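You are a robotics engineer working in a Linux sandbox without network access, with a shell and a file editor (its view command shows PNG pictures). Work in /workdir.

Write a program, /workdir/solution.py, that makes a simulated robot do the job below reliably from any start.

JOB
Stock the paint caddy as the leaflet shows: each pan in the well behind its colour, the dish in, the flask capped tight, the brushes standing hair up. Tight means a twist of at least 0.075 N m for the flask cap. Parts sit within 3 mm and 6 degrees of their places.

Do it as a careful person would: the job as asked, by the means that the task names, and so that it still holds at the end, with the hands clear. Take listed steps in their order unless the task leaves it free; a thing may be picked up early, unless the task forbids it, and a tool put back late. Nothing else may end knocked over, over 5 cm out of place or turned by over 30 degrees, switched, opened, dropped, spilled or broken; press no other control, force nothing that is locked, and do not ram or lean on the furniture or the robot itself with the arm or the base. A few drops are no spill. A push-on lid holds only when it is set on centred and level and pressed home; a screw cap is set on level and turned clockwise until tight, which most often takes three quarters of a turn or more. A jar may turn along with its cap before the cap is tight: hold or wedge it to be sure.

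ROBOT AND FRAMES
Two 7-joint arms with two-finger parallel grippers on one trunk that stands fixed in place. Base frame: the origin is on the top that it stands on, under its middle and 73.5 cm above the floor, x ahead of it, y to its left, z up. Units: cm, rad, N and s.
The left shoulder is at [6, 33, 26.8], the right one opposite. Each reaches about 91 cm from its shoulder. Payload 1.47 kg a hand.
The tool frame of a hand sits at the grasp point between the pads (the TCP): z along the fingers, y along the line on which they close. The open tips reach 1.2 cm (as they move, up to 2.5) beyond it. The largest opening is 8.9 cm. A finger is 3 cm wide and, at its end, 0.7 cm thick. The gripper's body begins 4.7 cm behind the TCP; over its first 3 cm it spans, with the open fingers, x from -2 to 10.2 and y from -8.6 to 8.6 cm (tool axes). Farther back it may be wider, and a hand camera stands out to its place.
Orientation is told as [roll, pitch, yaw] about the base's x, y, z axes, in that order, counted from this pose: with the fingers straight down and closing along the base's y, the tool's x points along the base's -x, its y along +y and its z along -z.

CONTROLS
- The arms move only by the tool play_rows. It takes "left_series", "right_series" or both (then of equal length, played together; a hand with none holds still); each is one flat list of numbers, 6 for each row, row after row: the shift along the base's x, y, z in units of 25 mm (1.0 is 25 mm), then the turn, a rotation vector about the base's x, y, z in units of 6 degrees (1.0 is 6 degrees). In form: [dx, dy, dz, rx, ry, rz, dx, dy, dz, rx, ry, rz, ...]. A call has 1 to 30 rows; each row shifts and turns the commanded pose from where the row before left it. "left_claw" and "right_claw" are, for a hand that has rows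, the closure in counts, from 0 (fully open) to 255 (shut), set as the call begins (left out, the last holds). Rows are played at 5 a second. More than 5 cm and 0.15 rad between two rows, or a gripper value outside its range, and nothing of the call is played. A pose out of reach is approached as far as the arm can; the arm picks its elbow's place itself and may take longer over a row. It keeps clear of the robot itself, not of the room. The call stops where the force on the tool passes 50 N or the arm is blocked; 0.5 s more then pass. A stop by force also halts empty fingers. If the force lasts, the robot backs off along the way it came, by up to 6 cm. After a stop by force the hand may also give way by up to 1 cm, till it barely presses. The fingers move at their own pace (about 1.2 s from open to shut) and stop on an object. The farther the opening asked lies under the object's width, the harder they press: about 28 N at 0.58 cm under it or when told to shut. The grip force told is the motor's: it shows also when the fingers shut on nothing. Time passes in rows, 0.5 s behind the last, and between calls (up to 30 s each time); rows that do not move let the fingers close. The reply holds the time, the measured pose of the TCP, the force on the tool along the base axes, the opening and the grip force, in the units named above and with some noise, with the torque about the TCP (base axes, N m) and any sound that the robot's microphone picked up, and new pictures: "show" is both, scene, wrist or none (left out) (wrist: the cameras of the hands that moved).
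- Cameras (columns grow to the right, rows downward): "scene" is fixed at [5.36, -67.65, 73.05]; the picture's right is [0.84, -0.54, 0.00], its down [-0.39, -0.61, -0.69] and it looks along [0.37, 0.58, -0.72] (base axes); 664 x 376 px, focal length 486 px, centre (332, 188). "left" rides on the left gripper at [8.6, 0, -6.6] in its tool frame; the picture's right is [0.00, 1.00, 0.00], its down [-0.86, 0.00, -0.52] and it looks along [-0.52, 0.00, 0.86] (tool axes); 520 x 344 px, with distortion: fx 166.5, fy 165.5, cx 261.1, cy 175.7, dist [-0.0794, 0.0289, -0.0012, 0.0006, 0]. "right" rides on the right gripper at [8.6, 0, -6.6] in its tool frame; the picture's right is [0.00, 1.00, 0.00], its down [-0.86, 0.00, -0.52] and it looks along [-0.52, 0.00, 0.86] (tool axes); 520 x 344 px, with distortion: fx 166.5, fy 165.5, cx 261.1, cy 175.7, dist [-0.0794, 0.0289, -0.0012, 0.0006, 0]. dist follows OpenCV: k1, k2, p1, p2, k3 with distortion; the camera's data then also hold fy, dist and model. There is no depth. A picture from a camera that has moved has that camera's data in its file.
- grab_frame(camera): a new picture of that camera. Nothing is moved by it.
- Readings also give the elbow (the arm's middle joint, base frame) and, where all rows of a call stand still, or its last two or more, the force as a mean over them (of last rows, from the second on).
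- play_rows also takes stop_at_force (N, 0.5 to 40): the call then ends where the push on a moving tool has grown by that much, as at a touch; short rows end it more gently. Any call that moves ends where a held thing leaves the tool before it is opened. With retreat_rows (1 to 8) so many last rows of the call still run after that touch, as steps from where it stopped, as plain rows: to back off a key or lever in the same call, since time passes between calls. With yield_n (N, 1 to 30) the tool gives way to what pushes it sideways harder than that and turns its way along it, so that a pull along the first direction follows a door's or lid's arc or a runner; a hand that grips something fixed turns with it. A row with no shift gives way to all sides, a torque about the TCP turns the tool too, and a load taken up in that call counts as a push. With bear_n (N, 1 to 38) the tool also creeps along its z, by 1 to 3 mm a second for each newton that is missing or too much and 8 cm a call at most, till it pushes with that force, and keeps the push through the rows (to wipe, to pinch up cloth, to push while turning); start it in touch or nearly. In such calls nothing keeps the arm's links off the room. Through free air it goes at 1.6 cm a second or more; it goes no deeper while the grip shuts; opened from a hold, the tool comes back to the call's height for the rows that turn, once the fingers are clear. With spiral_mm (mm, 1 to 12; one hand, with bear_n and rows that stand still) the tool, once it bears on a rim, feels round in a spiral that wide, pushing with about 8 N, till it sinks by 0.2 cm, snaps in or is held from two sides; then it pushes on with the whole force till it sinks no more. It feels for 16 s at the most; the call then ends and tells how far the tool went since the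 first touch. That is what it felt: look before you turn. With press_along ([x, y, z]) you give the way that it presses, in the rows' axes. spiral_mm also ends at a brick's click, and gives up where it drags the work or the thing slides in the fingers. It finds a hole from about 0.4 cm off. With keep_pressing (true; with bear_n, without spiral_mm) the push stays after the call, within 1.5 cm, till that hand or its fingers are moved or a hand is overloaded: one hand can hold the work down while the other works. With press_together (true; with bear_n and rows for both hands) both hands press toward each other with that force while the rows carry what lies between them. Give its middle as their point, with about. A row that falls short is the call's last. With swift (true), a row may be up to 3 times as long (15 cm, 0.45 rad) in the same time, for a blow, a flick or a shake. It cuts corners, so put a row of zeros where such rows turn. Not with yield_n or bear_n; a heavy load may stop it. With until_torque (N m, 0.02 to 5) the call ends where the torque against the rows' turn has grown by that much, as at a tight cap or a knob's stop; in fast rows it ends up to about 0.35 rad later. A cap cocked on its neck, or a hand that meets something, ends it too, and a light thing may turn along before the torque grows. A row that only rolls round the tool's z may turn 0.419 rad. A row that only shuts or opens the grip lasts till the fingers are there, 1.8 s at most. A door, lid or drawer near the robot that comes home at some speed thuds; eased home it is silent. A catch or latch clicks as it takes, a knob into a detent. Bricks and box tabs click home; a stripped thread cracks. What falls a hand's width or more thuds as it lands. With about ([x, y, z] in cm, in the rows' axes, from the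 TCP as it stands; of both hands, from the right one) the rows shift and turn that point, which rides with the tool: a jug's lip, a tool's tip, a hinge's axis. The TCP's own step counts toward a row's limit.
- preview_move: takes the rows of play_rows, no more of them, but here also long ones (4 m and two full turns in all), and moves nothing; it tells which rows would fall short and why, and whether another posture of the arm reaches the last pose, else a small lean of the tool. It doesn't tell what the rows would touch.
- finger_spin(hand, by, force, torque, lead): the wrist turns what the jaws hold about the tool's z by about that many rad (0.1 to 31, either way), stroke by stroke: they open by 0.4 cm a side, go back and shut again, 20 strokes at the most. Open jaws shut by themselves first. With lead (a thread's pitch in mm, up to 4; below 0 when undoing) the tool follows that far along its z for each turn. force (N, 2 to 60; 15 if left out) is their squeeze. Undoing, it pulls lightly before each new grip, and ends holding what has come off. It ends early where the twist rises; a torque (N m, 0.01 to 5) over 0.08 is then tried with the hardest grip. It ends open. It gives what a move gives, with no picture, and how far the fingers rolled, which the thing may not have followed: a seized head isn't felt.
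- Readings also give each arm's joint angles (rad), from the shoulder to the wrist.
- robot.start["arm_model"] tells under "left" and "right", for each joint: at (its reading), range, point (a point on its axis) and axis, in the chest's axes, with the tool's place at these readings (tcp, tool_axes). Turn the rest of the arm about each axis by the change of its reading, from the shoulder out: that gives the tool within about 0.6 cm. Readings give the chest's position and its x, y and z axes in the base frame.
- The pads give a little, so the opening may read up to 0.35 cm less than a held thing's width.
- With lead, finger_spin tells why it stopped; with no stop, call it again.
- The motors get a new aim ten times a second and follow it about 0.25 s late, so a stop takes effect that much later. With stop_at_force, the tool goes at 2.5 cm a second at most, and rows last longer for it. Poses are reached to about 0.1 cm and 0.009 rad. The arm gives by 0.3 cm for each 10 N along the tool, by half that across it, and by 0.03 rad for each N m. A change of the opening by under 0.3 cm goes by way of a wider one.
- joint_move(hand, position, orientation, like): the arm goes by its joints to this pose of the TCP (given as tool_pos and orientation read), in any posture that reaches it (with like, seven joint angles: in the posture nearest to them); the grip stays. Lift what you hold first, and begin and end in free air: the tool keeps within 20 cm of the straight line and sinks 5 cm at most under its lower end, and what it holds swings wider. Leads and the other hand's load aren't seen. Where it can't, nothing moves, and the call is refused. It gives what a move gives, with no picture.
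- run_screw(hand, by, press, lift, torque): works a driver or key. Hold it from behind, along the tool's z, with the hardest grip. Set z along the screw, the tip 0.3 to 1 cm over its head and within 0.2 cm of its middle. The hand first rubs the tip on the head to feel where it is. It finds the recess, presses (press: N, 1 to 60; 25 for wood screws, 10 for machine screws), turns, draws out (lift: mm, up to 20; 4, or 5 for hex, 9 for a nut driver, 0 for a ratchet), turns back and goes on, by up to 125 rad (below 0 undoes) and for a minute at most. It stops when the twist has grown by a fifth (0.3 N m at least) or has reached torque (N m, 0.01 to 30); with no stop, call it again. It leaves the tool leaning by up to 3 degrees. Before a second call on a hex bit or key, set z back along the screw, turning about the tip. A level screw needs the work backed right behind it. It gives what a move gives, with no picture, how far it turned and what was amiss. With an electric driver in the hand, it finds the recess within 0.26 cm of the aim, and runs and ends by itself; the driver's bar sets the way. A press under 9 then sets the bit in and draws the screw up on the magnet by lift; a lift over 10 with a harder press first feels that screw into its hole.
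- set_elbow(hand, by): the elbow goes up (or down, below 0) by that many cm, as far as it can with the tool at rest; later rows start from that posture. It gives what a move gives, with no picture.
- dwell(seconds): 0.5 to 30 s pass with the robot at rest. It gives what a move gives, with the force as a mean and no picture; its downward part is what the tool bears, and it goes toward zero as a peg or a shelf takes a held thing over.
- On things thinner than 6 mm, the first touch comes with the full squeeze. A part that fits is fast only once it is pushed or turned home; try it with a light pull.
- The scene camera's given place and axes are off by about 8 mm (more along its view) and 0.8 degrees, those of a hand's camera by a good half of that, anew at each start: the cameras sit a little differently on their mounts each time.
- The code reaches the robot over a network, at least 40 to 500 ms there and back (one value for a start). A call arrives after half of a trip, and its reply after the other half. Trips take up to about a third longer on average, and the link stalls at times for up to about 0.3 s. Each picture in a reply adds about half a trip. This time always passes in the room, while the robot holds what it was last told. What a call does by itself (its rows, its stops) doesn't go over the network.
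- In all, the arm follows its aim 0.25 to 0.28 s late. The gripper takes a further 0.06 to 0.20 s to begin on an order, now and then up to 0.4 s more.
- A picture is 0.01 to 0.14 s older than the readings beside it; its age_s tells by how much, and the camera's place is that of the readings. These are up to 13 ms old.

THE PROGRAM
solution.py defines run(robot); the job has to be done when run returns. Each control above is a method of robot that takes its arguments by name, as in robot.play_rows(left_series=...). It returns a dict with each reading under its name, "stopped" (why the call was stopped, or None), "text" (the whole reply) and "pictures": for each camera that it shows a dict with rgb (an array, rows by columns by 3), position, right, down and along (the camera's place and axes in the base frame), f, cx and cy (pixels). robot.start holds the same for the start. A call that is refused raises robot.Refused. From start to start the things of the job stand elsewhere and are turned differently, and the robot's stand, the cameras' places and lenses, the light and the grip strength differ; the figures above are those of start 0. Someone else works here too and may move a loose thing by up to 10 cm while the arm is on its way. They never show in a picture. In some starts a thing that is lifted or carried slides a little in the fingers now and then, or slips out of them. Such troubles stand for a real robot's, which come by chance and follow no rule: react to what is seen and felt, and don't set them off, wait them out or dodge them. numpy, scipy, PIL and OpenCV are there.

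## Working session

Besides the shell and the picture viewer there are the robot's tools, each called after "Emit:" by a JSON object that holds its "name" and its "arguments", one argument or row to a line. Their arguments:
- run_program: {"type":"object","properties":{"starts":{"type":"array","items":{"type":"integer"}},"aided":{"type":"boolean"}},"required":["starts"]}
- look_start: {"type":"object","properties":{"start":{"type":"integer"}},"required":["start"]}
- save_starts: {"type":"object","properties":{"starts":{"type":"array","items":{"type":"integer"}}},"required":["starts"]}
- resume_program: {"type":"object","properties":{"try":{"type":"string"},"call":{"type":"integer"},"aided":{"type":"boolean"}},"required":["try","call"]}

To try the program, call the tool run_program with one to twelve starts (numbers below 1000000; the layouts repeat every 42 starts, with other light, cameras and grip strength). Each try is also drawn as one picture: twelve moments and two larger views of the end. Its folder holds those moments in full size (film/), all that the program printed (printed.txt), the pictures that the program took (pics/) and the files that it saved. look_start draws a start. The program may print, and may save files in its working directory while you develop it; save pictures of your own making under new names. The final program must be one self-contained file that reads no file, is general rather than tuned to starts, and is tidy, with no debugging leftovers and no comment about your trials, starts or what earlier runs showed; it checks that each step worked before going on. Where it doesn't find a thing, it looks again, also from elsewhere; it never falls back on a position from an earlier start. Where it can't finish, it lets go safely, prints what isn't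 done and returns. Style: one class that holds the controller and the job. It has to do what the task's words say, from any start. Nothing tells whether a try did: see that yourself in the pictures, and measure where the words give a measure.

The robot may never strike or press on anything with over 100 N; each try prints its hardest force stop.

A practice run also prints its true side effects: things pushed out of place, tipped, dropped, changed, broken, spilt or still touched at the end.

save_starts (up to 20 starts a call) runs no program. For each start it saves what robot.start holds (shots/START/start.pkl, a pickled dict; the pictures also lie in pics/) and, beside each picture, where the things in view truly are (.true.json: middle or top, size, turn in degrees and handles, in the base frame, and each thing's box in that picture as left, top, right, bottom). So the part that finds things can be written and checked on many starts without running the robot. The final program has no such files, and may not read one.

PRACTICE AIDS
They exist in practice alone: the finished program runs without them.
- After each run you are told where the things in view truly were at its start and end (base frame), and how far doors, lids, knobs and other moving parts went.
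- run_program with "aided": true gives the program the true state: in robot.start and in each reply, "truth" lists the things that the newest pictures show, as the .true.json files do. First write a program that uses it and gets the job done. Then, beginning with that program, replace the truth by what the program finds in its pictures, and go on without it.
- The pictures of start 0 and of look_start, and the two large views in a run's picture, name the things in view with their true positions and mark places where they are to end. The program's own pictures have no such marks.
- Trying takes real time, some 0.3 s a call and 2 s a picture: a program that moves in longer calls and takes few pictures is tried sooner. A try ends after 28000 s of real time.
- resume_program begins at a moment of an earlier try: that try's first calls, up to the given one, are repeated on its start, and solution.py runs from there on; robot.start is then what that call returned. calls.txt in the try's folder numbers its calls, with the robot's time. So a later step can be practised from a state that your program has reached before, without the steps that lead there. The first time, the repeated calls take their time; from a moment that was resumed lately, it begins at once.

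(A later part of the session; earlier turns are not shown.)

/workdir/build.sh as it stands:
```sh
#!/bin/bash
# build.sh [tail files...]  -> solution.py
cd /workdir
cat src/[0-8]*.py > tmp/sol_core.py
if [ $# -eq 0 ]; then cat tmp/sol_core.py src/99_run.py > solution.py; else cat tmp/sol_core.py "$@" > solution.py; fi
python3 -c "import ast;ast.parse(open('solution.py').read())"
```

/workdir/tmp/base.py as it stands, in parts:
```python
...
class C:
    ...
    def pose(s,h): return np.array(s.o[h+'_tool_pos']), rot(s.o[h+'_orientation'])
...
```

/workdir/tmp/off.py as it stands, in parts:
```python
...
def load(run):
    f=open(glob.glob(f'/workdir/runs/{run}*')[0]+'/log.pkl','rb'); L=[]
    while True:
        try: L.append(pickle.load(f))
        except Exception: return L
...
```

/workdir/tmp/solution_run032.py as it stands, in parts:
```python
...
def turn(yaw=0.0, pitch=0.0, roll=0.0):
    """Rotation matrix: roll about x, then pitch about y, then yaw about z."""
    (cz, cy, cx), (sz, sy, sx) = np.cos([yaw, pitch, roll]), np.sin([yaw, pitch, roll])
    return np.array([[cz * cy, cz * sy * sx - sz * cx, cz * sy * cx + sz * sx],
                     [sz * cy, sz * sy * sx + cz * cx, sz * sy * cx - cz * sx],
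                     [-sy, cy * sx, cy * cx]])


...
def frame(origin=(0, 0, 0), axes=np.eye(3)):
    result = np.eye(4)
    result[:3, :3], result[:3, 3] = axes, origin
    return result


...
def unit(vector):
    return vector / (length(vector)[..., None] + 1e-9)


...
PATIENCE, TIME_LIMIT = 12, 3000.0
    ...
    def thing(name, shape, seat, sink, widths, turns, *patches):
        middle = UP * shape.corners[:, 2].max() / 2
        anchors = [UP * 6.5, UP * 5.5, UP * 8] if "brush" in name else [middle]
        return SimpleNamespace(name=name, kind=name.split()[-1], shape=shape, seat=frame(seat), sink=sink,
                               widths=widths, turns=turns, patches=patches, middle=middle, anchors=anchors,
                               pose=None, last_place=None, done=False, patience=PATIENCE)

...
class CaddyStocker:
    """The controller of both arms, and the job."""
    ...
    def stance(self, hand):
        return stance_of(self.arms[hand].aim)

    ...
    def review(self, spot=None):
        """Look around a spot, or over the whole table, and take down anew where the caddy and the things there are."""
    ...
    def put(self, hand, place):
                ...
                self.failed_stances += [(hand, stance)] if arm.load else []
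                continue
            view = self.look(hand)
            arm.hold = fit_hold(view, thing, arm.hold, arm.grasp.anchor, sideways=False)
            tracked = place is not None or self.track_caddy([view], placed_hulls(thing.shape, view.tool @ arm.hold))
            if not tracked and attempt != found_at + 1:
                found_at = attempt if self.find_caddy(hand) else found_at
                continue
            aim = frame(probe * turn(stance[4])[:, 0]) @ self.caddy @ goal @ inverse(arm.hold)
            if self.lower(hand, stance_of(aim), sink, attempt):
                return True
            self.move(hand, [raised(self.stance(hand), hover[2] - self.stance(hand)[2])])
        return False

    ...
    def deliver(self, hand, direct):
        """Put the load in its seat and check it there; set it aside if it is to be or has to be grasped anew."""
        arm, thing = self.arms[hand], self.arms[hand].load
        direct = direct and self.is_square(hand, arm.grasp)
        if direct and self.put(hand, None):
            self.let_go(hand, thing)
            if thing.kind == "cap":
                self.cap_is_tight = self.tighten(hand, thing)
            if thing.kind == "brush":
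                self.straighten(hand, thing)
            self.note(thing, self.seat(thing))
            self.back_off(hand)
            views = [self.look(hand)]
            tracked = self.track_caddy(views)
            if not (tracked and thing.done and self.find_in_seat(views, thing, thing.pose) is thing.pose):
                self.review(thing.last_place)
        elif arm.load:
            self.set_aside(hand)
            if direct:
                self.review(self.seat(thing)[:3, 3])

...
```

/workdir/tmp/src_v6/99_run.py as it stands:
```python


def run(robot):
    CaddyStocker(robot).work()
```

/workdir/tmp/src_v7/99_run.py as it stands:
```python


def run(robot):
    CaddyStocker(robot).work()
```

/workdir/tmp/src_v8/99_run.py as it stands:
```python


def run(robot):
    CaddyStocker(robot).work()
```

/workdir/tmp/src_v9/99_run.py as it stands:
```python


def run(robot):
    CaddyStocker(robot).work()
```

Emit:
{"name": "run_program", "arguments": {
  "starts": [207,196],
  "aided": true
}}

```text
start 207: the program ran to its end; ended at 414 s after 232 calls; force stops 0; side effects: none; picture: runs/033_start207/film.png
truly, at the start (base frame, cm): paint caddy middle [23.9, -2.7, 1.4], turned -86.0 degrees; yellow paint pan middle [34.7, -26.6, 0.7], turned -88.0 degrees; orange paint pan middle [15.1, -27.1, 0.7], turned -86.0 degrees; red paint pan middle [37.5, -20.0, 0.7], turned -86.0 degrees; pink paint pan middle [26.5, -28.7, 0.7], turned -93.0 degrees; purple paint pan middle [40.5, -34.2, 0.7], turned 9.0 degrees; blue paint pan middle [23.7, -21.3, 0.7], turned 174.0 degrees; teal paint pan middle [21.0, -33.0, 0.7], turned -90.0 degrees; green paint pan middle [28.6, -34.3, 0.7], turned -92.0 degrees; beige paint pan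 middle [28.4, -23.4, 0.7], turned -95.0 degrees; brown paint pan middle [39.8, -29.4, 0.7], turned -108.0 degrees; grey paint pan middle [20.5, -28.2, 0.7], turned -78.0 degrees; black paint pan middle [33.1, -22.3, 0.7], turned 172.0 degrees; mixing dish middle [42.4, -11.4, 0.9], turned 65.0 degrees; square water flask middle [43.8, -2.6, 3.1], turned -88.0 degrees; thin red brush middle [34.5, 18.4, 1.7], turned -100.0 degrees
truly, at the end (base frame, cm): paint caddy middle [23.8, -2.7, 1.4], turned -86.0 degrees; yellow paint pan middle [34.7, -26.6, 0.7], turned -88.0 degrees; orange paint pan middle [15.1, -27.1, 0.7], turned -86.0 degrees; red paint pan middle [37.5, -20.0, 0.7], turned -86.0 degrees; pink paint pan middle [26.5, -28.7, 0.7], turned -93.0 degrees; purple paint pan middle [40.5, -34.2, 0.7], turned 9.0 degrees; blue paint pan middle [23.7, -21.3, 0.7], turned 174.0 degrees; teal paint pan middle [21.0, -33.0, 0.7], turned -90.0 degrees; green paint pan middle [28.6, -34.3, 0.7], turned -92.0 degrees; beige paint pan middle [28.4, -23.4, 0.7], turned -95.0 degrees; brown paint pan middle [39.8, -29.4, 0.7], turned -108.0 degrees; grey paint pan middle [20.5, -28.2, 0.7], turned -78.0 degrees; black paint pan middle [33.1, -22.3, 0.7], turned 172.0 degrees; mixing dish middle [42.4, -11.4, 0.9], turned 65.0 degrees; square water flask middle [43.8, -2.6, 3.1], turned -88.0 degrees; thin red brush middle [28.6, 8.3, 8.6], turned 170.0 degrees

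start 196: the program ran to its end; ended at 445 s after 244 calls; force stops 0; side effects: none; picture: runs/033_start196/film.png
truly, at the start (base frame, cm): paint caddy middle [29.3, -3.7, 1.4], turned -87.0 degrees; yellow paint pan middle [35.7, -26.3, 0.7], turned -78.0 degrees; orange paint pan middle [15.2, -31.9, 0.7], turned -75.0 degrees; red paint pan middle [41.7, -19.1, 0.7], turned -8.0 degrees; pink paint pan middle [14.1, -15.7, 0.7], turned -127.0 degrees; purple paint pan middle [39.8, -34.7, 0.7], turned -85.0 degrees; blue paint pan middle [29.8, -27.9, 0.7], turned -113.0 degrees; teal paint pan middle [22.8, -34.3, 0.7], turned -60.0 degrees; green paint pan middle [48.1, -25.0, 0.7], turned -85.0 degrees; beige paint pan middle [16.6, -9.8, 0.7], turned -96.0 degrees; brown paint pan middle [41.3, -30.1, 0.7], turned -116.0 degrees; grey paint pan middle [20.0, -25.0, 0.7], turned -82.0 degrees; black paint pan middle [27.4, -23.3, 0.7], turned -112.0 degrees; mixing dish middle [42.7, -12.5, 0.9], turned -102.0 degrees; square water flask middle [42.5, -4.4, 3.1], turned -100.0 degrees; thin red brush middle [33.8, 18.1, 1.7], turned -107.0 degrees
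truly, at the end (base frame, cm): paint caddy middle [29.3, -3.8, 1.4], turned -87.0 degrees; yellow paint pan middle [35.7, -26.3, 0.7], turned -78.0 degrees; orange paint pan middle [15.2, -31.9, 0.7], turned -75.0 degrees; red paint pan middle [41.7, -19.1, 0.7], turned -8.0 degrees; pink paint pan middle [14.1, -15.7, 0.7], turned -127.0 degrees; purple paint pan middle [39.8, -34.7, 0.7], turned -85.0 degrees; blue paint pan middle [29.8, -27.9, 0.7], turned -113.0 degrees; teal paint pan middle [22.8, -34.3, 0.7], turned -60.0 degrees; green paint pan middle [48.1, -25.0, 0.7], turned -85.0 degrees; beige paint pan middle [16.6, -9.8, 0.7], turned -96.0 degrees; brown paint pan middle [41.3, -30.1, 0.7], turned -116.0 degrees; grey paint pan middle [20.0, -25.0, 0.7], turned -82.0 degrees; black paint pan middle [27.4, -23.3, 0.7], turned -112.0 degrees; mixing dish middle [42.7, -12.5, 0.9], turned -102.0 degrees; square water flask middle [42.5, -4.4, 3.1], turned -100.0 degrees; thin red brush middle [34.4, 7.0, 8.6], turned -162.0 degrees
```

```bash
cd /workdir && ./build.sh && for s in 207 196; do echo == $s; grep -E "LEAN|FORCE|FINAL|CRASH|END|Trace" runs/033_start$s/dbg.txt | cut -c1-150; done; grep -n "patience" solution.py; grep -n "def best_setting" -A36 solution.py; grep -n "def grasps" -A45 solution.py; grep -n '"dish"' solution.py
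```

```text
== 207
[86 166s]     LEAN black brush w 1.97 [ 0.29 -0.1 ] sc 0.51 0.53
[86 166s]   FORCE 0.06
[92 174s]     LEAN black brush w 1.97 [ 0.57 -0.07] sc 0.46 0.51
[92 174s]   FORCE -0.06
[98 184s]     LEAN black brush w 1.97 [0.57 0.27] sc 0.48 0.53
[118 226s]     LEAN blue brush w 1.68 [0.57 0.14] sc 0.52 0.55
[118 226s]   FORCE 0.06
[124 234s]     LEAN blue brush w 1.68 [ 0.29 -0.05] sc 0.54 0.57
[124 234s]   FORCE -0.06
[130 243s]     LEAN blue brush w 1.67 [0.55 0.08] sc 0.42 0.55
[149 284s]     LEAN red brush w 1.49 [ 0.26 -0.18] sc 0.51 0.53 TRUE [ 0.02 -0.01] 0
[149 284s]   FORCE 0.06
[155 294s]     LEAN red brush w 1.47 [-2.96  0.66] sc 0.35 0.52 TRUE [-0.38  0.07] 3
[158 299s]     LEAN red brush w 0.67 [-2.69 -0.  ] sc 0.24 0.44 TRUE [-0.34 -0.06] 3
[162 306s]     LEAN red brush w 1.48 [2.16 1.17] sc 0.15 0.52 TRUE [0.29 0.08] 2
[165 311s]     LEAN red brush w 0.69 [ 2.18 -0.32] sc 0.34 0.45 TRUE [ 0.2 -0.1] 2
[169 318s]     LEAN red brush w 1.48 [-0.12 -0.41] sc 0.47 0.50 TRUE [-0.02 -0.1 ] 0
[169 318s]   FORCE -0.06
[175 327s]     LEAN red brush w 1.52 [3.58 0.12] sc 0.35 0.53 TRUE [ 0.33 -0.05] 3
[178 332s]     LEAN red brush w 0.69 [3.08 0.06] sc 0.33 0.42 TRUE [ 0.33 -0.05] 3
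[182 338s]     LEAN red brush w 1.49 [0.12 0.38] sc 0.46 0.51 TRUE [ 0.02 -0.01] 0
[182 338s]   FORCE 0.06
[188 346s]     LEAN red brush w 1.48 [-2.94 -0.06] sc 0.40 0.50 TRUE [-0.34 -0.07] 3
[191 350s]     LEAN red brush w 0.64 [-2.82  0.16] sc 0.33 0.45 TRUE [-0.34 -0.07] 3
[195 357s]     LEAN red brush w 1.48 [2.93 0.75] sc 0.17 0.50 TRUE [0.29 0.08] 3
[198 361s]     LEAN red brush w 0.64 [ 2.7  -0.25] sc 0.28 0.40 TRUE [ 0.29 -0.14] 3
[202 367s]     LEAN red brush w 1.47 [0.   0.12] sc 0.51 0.51 TRUE [ 0.02 -0.01] 0
[202 367s]   FORCE -0.06
[208 375s]     LEAN red brush w 1.47 [2.92 1.44] sc 0.07 0.50 TRUE [0.33 0.17] 3
[211 380s]     LEAN red brush w 0.66 [2.68 0.23] sc 0.20 0.44 TRUE [ 0.24 -0.01] 3
[215 386s]     LEAN red brush w 1.49 [0.12 0.17] sc 0.41 0.50 TRUE [-0.07  0.03] 0
[232 413s]     FINAL black brush 0.0 deg []
[232 413s]     FINAL blue brush 0.0 deg []
[232 413s]     FINAL red brush 0.6 deg [([28.6, 8.3, 8.6], 170.0, 0)]
[232 413s] END done 3
== 196
[85 173s]     LEAN black brush w 1.89 [0.26 0.  ] sc 0.52 0.53
[85 173s]   FORCE 0.06
[91 182s]     LEAN black brush w 1.88 [0.64 0.21] sc 0.40 0.52
[91 182s]   FORCE -0.06
[97 190s]     LEAN black brush w 1.89 [3.84 0.16] sc 0.21 0.54
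[100 196s]     LEAN black brush w 1.04 [ 3.71 -0.08] sc 0.21 0.47
[104 202s]     LEAN black brush w 1.89 [0.51 0.6 ] sc 0.35 0.46
[123 243s]     LEAN blue brush w 1.67 [ 0.26 -0.22] sc 0.49 0.54
[123 243s]   FORCE 0.06
[129 253s]     LEAN blue brush w 1.70 [-2.69  0.01] sc 0.30 0.52
[132 258s]     LEAN blue brush w 0.89 [-2.82  0.34] sc 0.22 0.49
[136 265s]     LEAN blue brush w 1.69 [ 0.   -0.14] sc 0.54 0.54
[136 265s]   FORCE -0.06
[142 274s]     LEAN blue brush w 1.69 [ 3.07 -0.22] sc 0.17 0.56
[145 279s]     LEAN blue brush w 0.90 [3.2  0.08] sc 0.22 0.46
[149 286s]     LEAN blue brush w 1.68 [0.38 0.18] sc 0.46 0.47
[168 327s]     LEAN red brush w 1.46 [ 2.64 -0.91] sc 0.08 0.61 TRUE [ 0.24 -0.1 ] 3
[171 332s]     LEAN red brush w 0.66 [2.57 0.11] sc 0.30 0.45 TRUE [ 0.23 -0.  ] 3
[175 339s]     LEAN red brush w 1.49 [0.16 2.44] sc 0.07 0.44 TRUE [-0.08  0.18] 2
[178 344s]     LEAN red brush w 0.70 [-0.02  0.35] sc 0.36 0.48 TRUE [-0.07  0.08] 0
[182 350s]     LEAN red brush w 1.49 [-0.29  0.04] sc 0.50 0.53 TRUE [-0.06 -0.02] 0
[182 350s]   FORCE 0.06
[188 358s]     LEAN red brush w 1.50 [-2.89  0.73] sc 0.07 0.48 TRUE [-0.47  0.06] 3
[191 363s]     LEAN red brush w 0.64 [-2.86  0.16] sc 0.20 0.48 TRUE [-0.46 -0.04] 3
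[195 370s]     LEAN red brush w 1.47 [-2.26 -0.7 ] sc 0.26 0.52 TRUE [-0.36 -0.14] 2
[198 374s]     LEAN red brush w 0.69 [-1.99 -0.37] sc 0.34 0.47 TRUE [-0.36 -0.14] 2
[202 380s]     LEAN red brush w 1.47 [-0.27 -0.34] sc 0.33 0.53 TRUE [-0.16 -0.03] 0
[202 380s]   FORCE -0.06
[208 388s]     LEAN red brush w 1.47 [-0.29  0.07] sc 0.47 0.47 TRUE [-0.06 -0.02] 0
[208 388s]   FORCE 0.06
[214 397s]     LEAN red brush w 1.48 [0.   0.15] sc 0.48 0.48 TRUE [-0.16 -0.03] 0
[214 397s]   FORCE -0.06
[220 406s]     LEAN red brush w 1.47 [ 3.45 -0.07] sc 0.17 0.55 TRUE [0.33 0.  ] 3
[223 411s]     LEAN red brush w 0.63 [ 3.46 -0.07] sc 0.12 0.44 TRUE [ 0.34 -0.1 ] 3
[227 417s]     LEAN red brush w 1.49 [0.   0.13] sc 0.47 0.47 TRUE [-0.06 -0.02] 0
[244 445s]     FINAL black brush 0.4 deg []
[244 445s]     FINAL blue brush 0.0 deg []
[244 445s]     FINAL red brush 0.3 deg [([34.4, 7.0, 8.6], -162.0, 0)]
[244 445s] END done 3
361:                               pose=None, last_place=None, done=False, patience=PATIENCE)
1277:        """Count one more try at a thing; tells whether there is patience and time left for it."""
1278:        thing.patience -= 1
1279:        return thing.patience >= 0 and self.readings["t"] < self.robot.start["t"] + TIME_LIMIT
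1352:    def best_setting(self, hand, thing, grasp, hold, place, limit=np.inf):
1353-        """The cost, the goal and the stance with which a held thing is best set down; None if none is under limit."""
1354-        best, (shut, opened) = None, np.round((grasp.width, grasp.width + RELEASE_ROOM), 1)
1355-        least_pitch = 0.6 if place is None and thing.kind == "brush" else -0.7
1356-        for cost, goal in self.goals(thing, grasp, place):
1357-            stance = stance_of(goal @ inverse(hold))
1358-            cost += pitch_cost(stance[3])
1359-            if cost >= limit or not least_pitch < stance[3] < 1.45:
1360-                continue
1361-            fall = max(0.15 - apply(tool_frame(stance), hand_shape(opened).corners)[:, 2].min(), 0)
1362-            if fall < 0.8 and (place is None or self.gap(thing.shape, frame(UP) @ goal, thing) > 1):
1363-                stance, goal = raised(stance, fall), frame(fall * UP) @ goal
1364-                cost += 3 * fall + self.strain(hand, stance, (shut, opened), thing)
1365-                if cost < limit:
1366-                    best, limit = (cost, goal, stance), cost
1367-        return best
1368-
1369-    def plan(self, thing):
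1370-        """The best hand and grasp to bring a thing to its seat or else to a free place, and that place; or None."""
1371-        self.strains = {}
1372-        handy = "left" if thing.kind == "brush" else "right"
1373-        ways = [(grasp.cost + 3 * (hand != handy), hand, grasp) for grasp in list_grasps(thing) for hand in HANDS]
1374-        ways.sort(key=lambda way: way[0])
1375-        best, free = (np.inf, None), self.free_place(handy, thing)
1376-        staged = thing.pose[2, 2] > 0.9 and length(thing.pose[:2, 3] - free) < 2
1377-        for place, detour in ((None, 0), (free, 6))[:1 if staged else 2]:
1378-            for cost, hand, grasp in ways:
1379-                if cost + detour > best[0] - (3 if thing.kind == "brush" and not detour else 1):
1380-                    break
1381-                if not grasp.exact and place is None:
1382-                    continue
1383-                cost += detour + self.strain(hand, grasp.stance, (grasp.opening,))
1384-                if cost < best[0] - 0.5:
1385-                    hold = inverse(tool_frame(grasp.stance)) @ grasp.squared
1386-                    setting = self.best_setting(hand, thing, grasp, hold, place, best[0] - cost)
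1387-                    if setting:
1388-                        best = (cost + setting[0], (hand, grasp, place))
319:               "dish": ((UPRIGHT, ON_HEAD), (0, CADDY_TOP, PANS_TOP)),
379:            thing("dish", DISH, (*DISH_PLACE, WELL_FLOOR), 0.6, (5.55,), 12, (patch(1.2, 1.2, 0.8), WHITE_RGB, None)),
831:    if thing.kind == "dish":
1251:        return fit_perch(views, thing, seat, screens) if thing.kind in ("pan", "dish") else seat
```

```bash
cd /workdir && python3 - <<'EOF'
import glob
def sub(old,new):
    hits=[p for p in glob.glob('src/*.py') if old in open(p).read()]
    assert len(hits)==1,(old,hits)
    s=open(hits[0]).read(); assert s.count(old)==1
    open(hits[0],'w').write(s.replace(old,new))
sub("pose=None, last_place=None, done=False, patience=PATIENCE)","pose=None, last_place=None, done=False, patience=PATIENCE, trim=np.zeros(3))")
sub("aim = frame(probe * turn(stance[4])[:, 0]) @","aim = frame(thing.trim + probe * turn(stance[4])[:, 0]) @")
sub('''        """Put the load in its seat and check it there; set it aside if it is to be or has to be grasped anew."""
''','''        """Put the load in its seat and check it there; set it aside if it is to be or has to be grasped anew.

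        After the dish is caught on its well's rim, its aim is trimmed toward the side that hangs low.
        """
''')
sub('''is thing.pose):
                self.review(thing.last_place)
        elif arm.load:''','''is thing.pose):
                self.review(thing.last_place)
            if thing.kind == "dish" and thing.pose is not None and not thing.done:
                thing.trim += 0.15 * unit(thing.pose[:3, 2] * (1, 1, 0))
        elif arm.load:''')
EOF
./build.sh && diff tmp/solution_run032.py solution.py; awk 'length>120' solution.py | wc -l; sed -n 348,392p solution.py; grep -n "^PATIENCE\|^TIME_LIMIT" solution.py; grep -n "EMPTY_WELL *=" -A3 solution.py; python3 - <<'EOF'
import pickle,sys
sys.path.insert(0,'/workdir')
import solution as S, numpy as np
class R: start=pickle.load(open('/workdir/shots/0/start.pkl','rb'))
c=S.CaddyStocker(R)
d=[t for t in c.things if t.kind=='dish'][0]
d.trim+=0.15*S.unit(S.frame(axes=S.turn(0.3,0.1))[:3,2]*(1,1,0)); print(d.trim,[t.trim for t in c.things[:2]], S.unit(np.eye(4)[:3,2]*(1,1,0)))
EOF
cp solution.py tmp/solution_run034.py; rm -rf tmp/src_v10; cp -r src tmp/src_v10
```

```text
361c361
<                                pose=None, last_place=None, done=False, patience=PATIENCE)
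---
>                                pose=None, last_place=None, done=False, patience=PATIENCE, trim=np.zeros(3))
1471c1471
<             aim = frame(probe * turn(stance[4])[:, 0]) @ self.caddy @ goal @ inverse(arm.hold)
---
>             aim = frame(thing.trim + probe * turn(stance[4])[:, 0]) @ self.caddy @ goal @ inverse(arm.hold)
1509,1510c1509,1511
<         """While a brush leans in its hole between the open jaws, take hold again, turn it upright and let go."""
<         seat, screens = self.seat(brush), self.screens(brush)
---
>         """While a brush leans in its hole between the open jaws, follow it, take hold, turn it upright and let go."""
>         seat, screens, released = self.seat(brush), self.screens(brush), self.stance(hand)
>         ahead = unit(tool_frame(released)[:3, 2] * (1, 1, 0))
1512c1513,1514
<             if lean_of(fit_lean([self.look(hand)], brush, seat, screens)) < 0.025:
---
>             leaning = fit_lean([self.look(hand)], brush, seat, screens)
>             if lean_of(leaning) < 0.025:
1513a1516,1517
>             advance = released[2] * (leaning[:3, 2] @ ahead) + 0.3
>             self.move(hand, [released + np.r_[advance * ahead, 0, 0]], stop_at_force=5)
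1521c1525,1528
<         """Put the load in its seat and check it there; set it aside if it is to be or has to be grasped anew."""
---
>         """Put the load in its seat and check it there; set it aside if it is to be or has to be grasped anew.
> 
>         After the dish is caught on its well's rim, its aim is trimmed toward the side that hangs low.
>         """
1535a1543,1544
>             if thing.kind == "dish" and thing.pose is not None and not thing.done:
>                 thing.trim += 0.15 * unit(thing.pose[:3, 2] * (1, 1, 0))
0
def list_things():
    """The things of the job in the leaflet's order.

    Each has its seat in the caddy's frame, how far it sinks from the rim into that seat, its widths
    in the jaws along its y and x, the number of turns in which it looks the same (12 if round), and
    patches of points with their colour and the way that they face, or None if they show from anywhere.
    It is held at one of its anchors.
    """
    def thing(name, shape, seat, sink, widths, turns, *patches):
        middle = UP * shape.corners[:, 2].max() / 2
        anchors = [UP * 6.5, UP * 5.5, UP * 8] if "brush" in name else [middle]
        return SimpleNamespace(name=name, kind=name.split()[-1], shape=shape, seat=frame(seat), sink=sink,
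                               widths=widths, turns=turns, patches=patches, middle=middle, anchors=anchors,
                               pose=None, last_place=None, done=False, patience=PATIENCE, trim=np.zeros(3))

    def patch(half_x, half_y, z):
        return [(x * half_x, y * half_y, z) for x in (-1, 0, 1) for y in (-1, -0.5, 0, 0.5, 1)]

    def band(half_x, half_y, z, colour):
        return [(np.outer((-0.5, 0, 0.5), np.cross(UP, side)) + side * (half_x, half_y, 0) + z * UP, colour, side)
                for side in np.array([(1, 0, 0), (0, 1, 0), (-1, 0, 0), (0, -1, 0)])]

    pans = [thing(colour + " pan", PAN, (*well, WELL_FLOOR), 0.6, (3.2, 2.0), 2,
                  (patch(0.5, 1.0, 1.43), PAINTS[colour], UP), (patch(0.5, 1.0, 0), WHITE_RGB, -UP),
                  *band(0.91, 1.51, 1.15, PAINTS[colour]), *band(0.98, 1.57, 0.43, WHITE_RGB))
            for colour, well in WELLS.items()]
    brushes = [thing(colour + " brush", brush_shape(radius), (*HOLES[colour], 0.6), 2.2, (2 * radius,), 12,
                     (np.outer(range(3, 11), UP), HANDLES[colour], None),
                     (np.outer((14.2, 14.4, 14.6), UP), HAIR_RGB, None))
               for colour, radius in BRUSH_RADII.items()]
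    return [*pans,
            thing("dish", DISH, (*DISH_PLACE, WELL_FLOOR), 0.6, (5.55,), 12, (patch(1.2, 1.2, 0.8), WHITE_RGB, None)),
            thing("flask", FLASK, (*FLASK_PLACE, 1.2), 1.6, (3.4, 3.4), 4,
                  ([(*corner, 4.68) for corner in outline(1.2, 1.2)], WHITE_RGB, None)),
            thing("cap", CAP, (*FLASK_PLACE, 6.3), 0.0, (2.85,), 12, (patch(0.6, 0.6, 1.4), CAP_RGB, None)),
            *brushes]


def misfit(thing, pose, other_pose):
    """About how far a thing's corners go between two poses, whichever of its like sides is in front."""
    ends = np.outer((0, 2), thing.middle)
    twist = wrap(heading((inverse(pose) @ other_pose)[:, 0]), 2 * np.pi / thing.turns) * (thing.turns < 12)
    return length(apply(pose, ends) - apply(other_pose, ends)).max() + 1.5 * abs(twist)


313:PATIENCE, TIME_LIMIT = 12, 3000.0
333:EMPTY_WELL = SimpleNamespace(shape=solid(block(outline(1.05, 1.65), 0, 0.6)),
334-                             patches=[([(*corner, 0.6) for corner in outline(0.4, 0.8)], WOOD_RGB, UP)])
335-
336-
[0.14330047 0.04432803 0.        ] [array([0., 0., 0.]), array([0., 0., 0.])] [0. 0. 0.]
```

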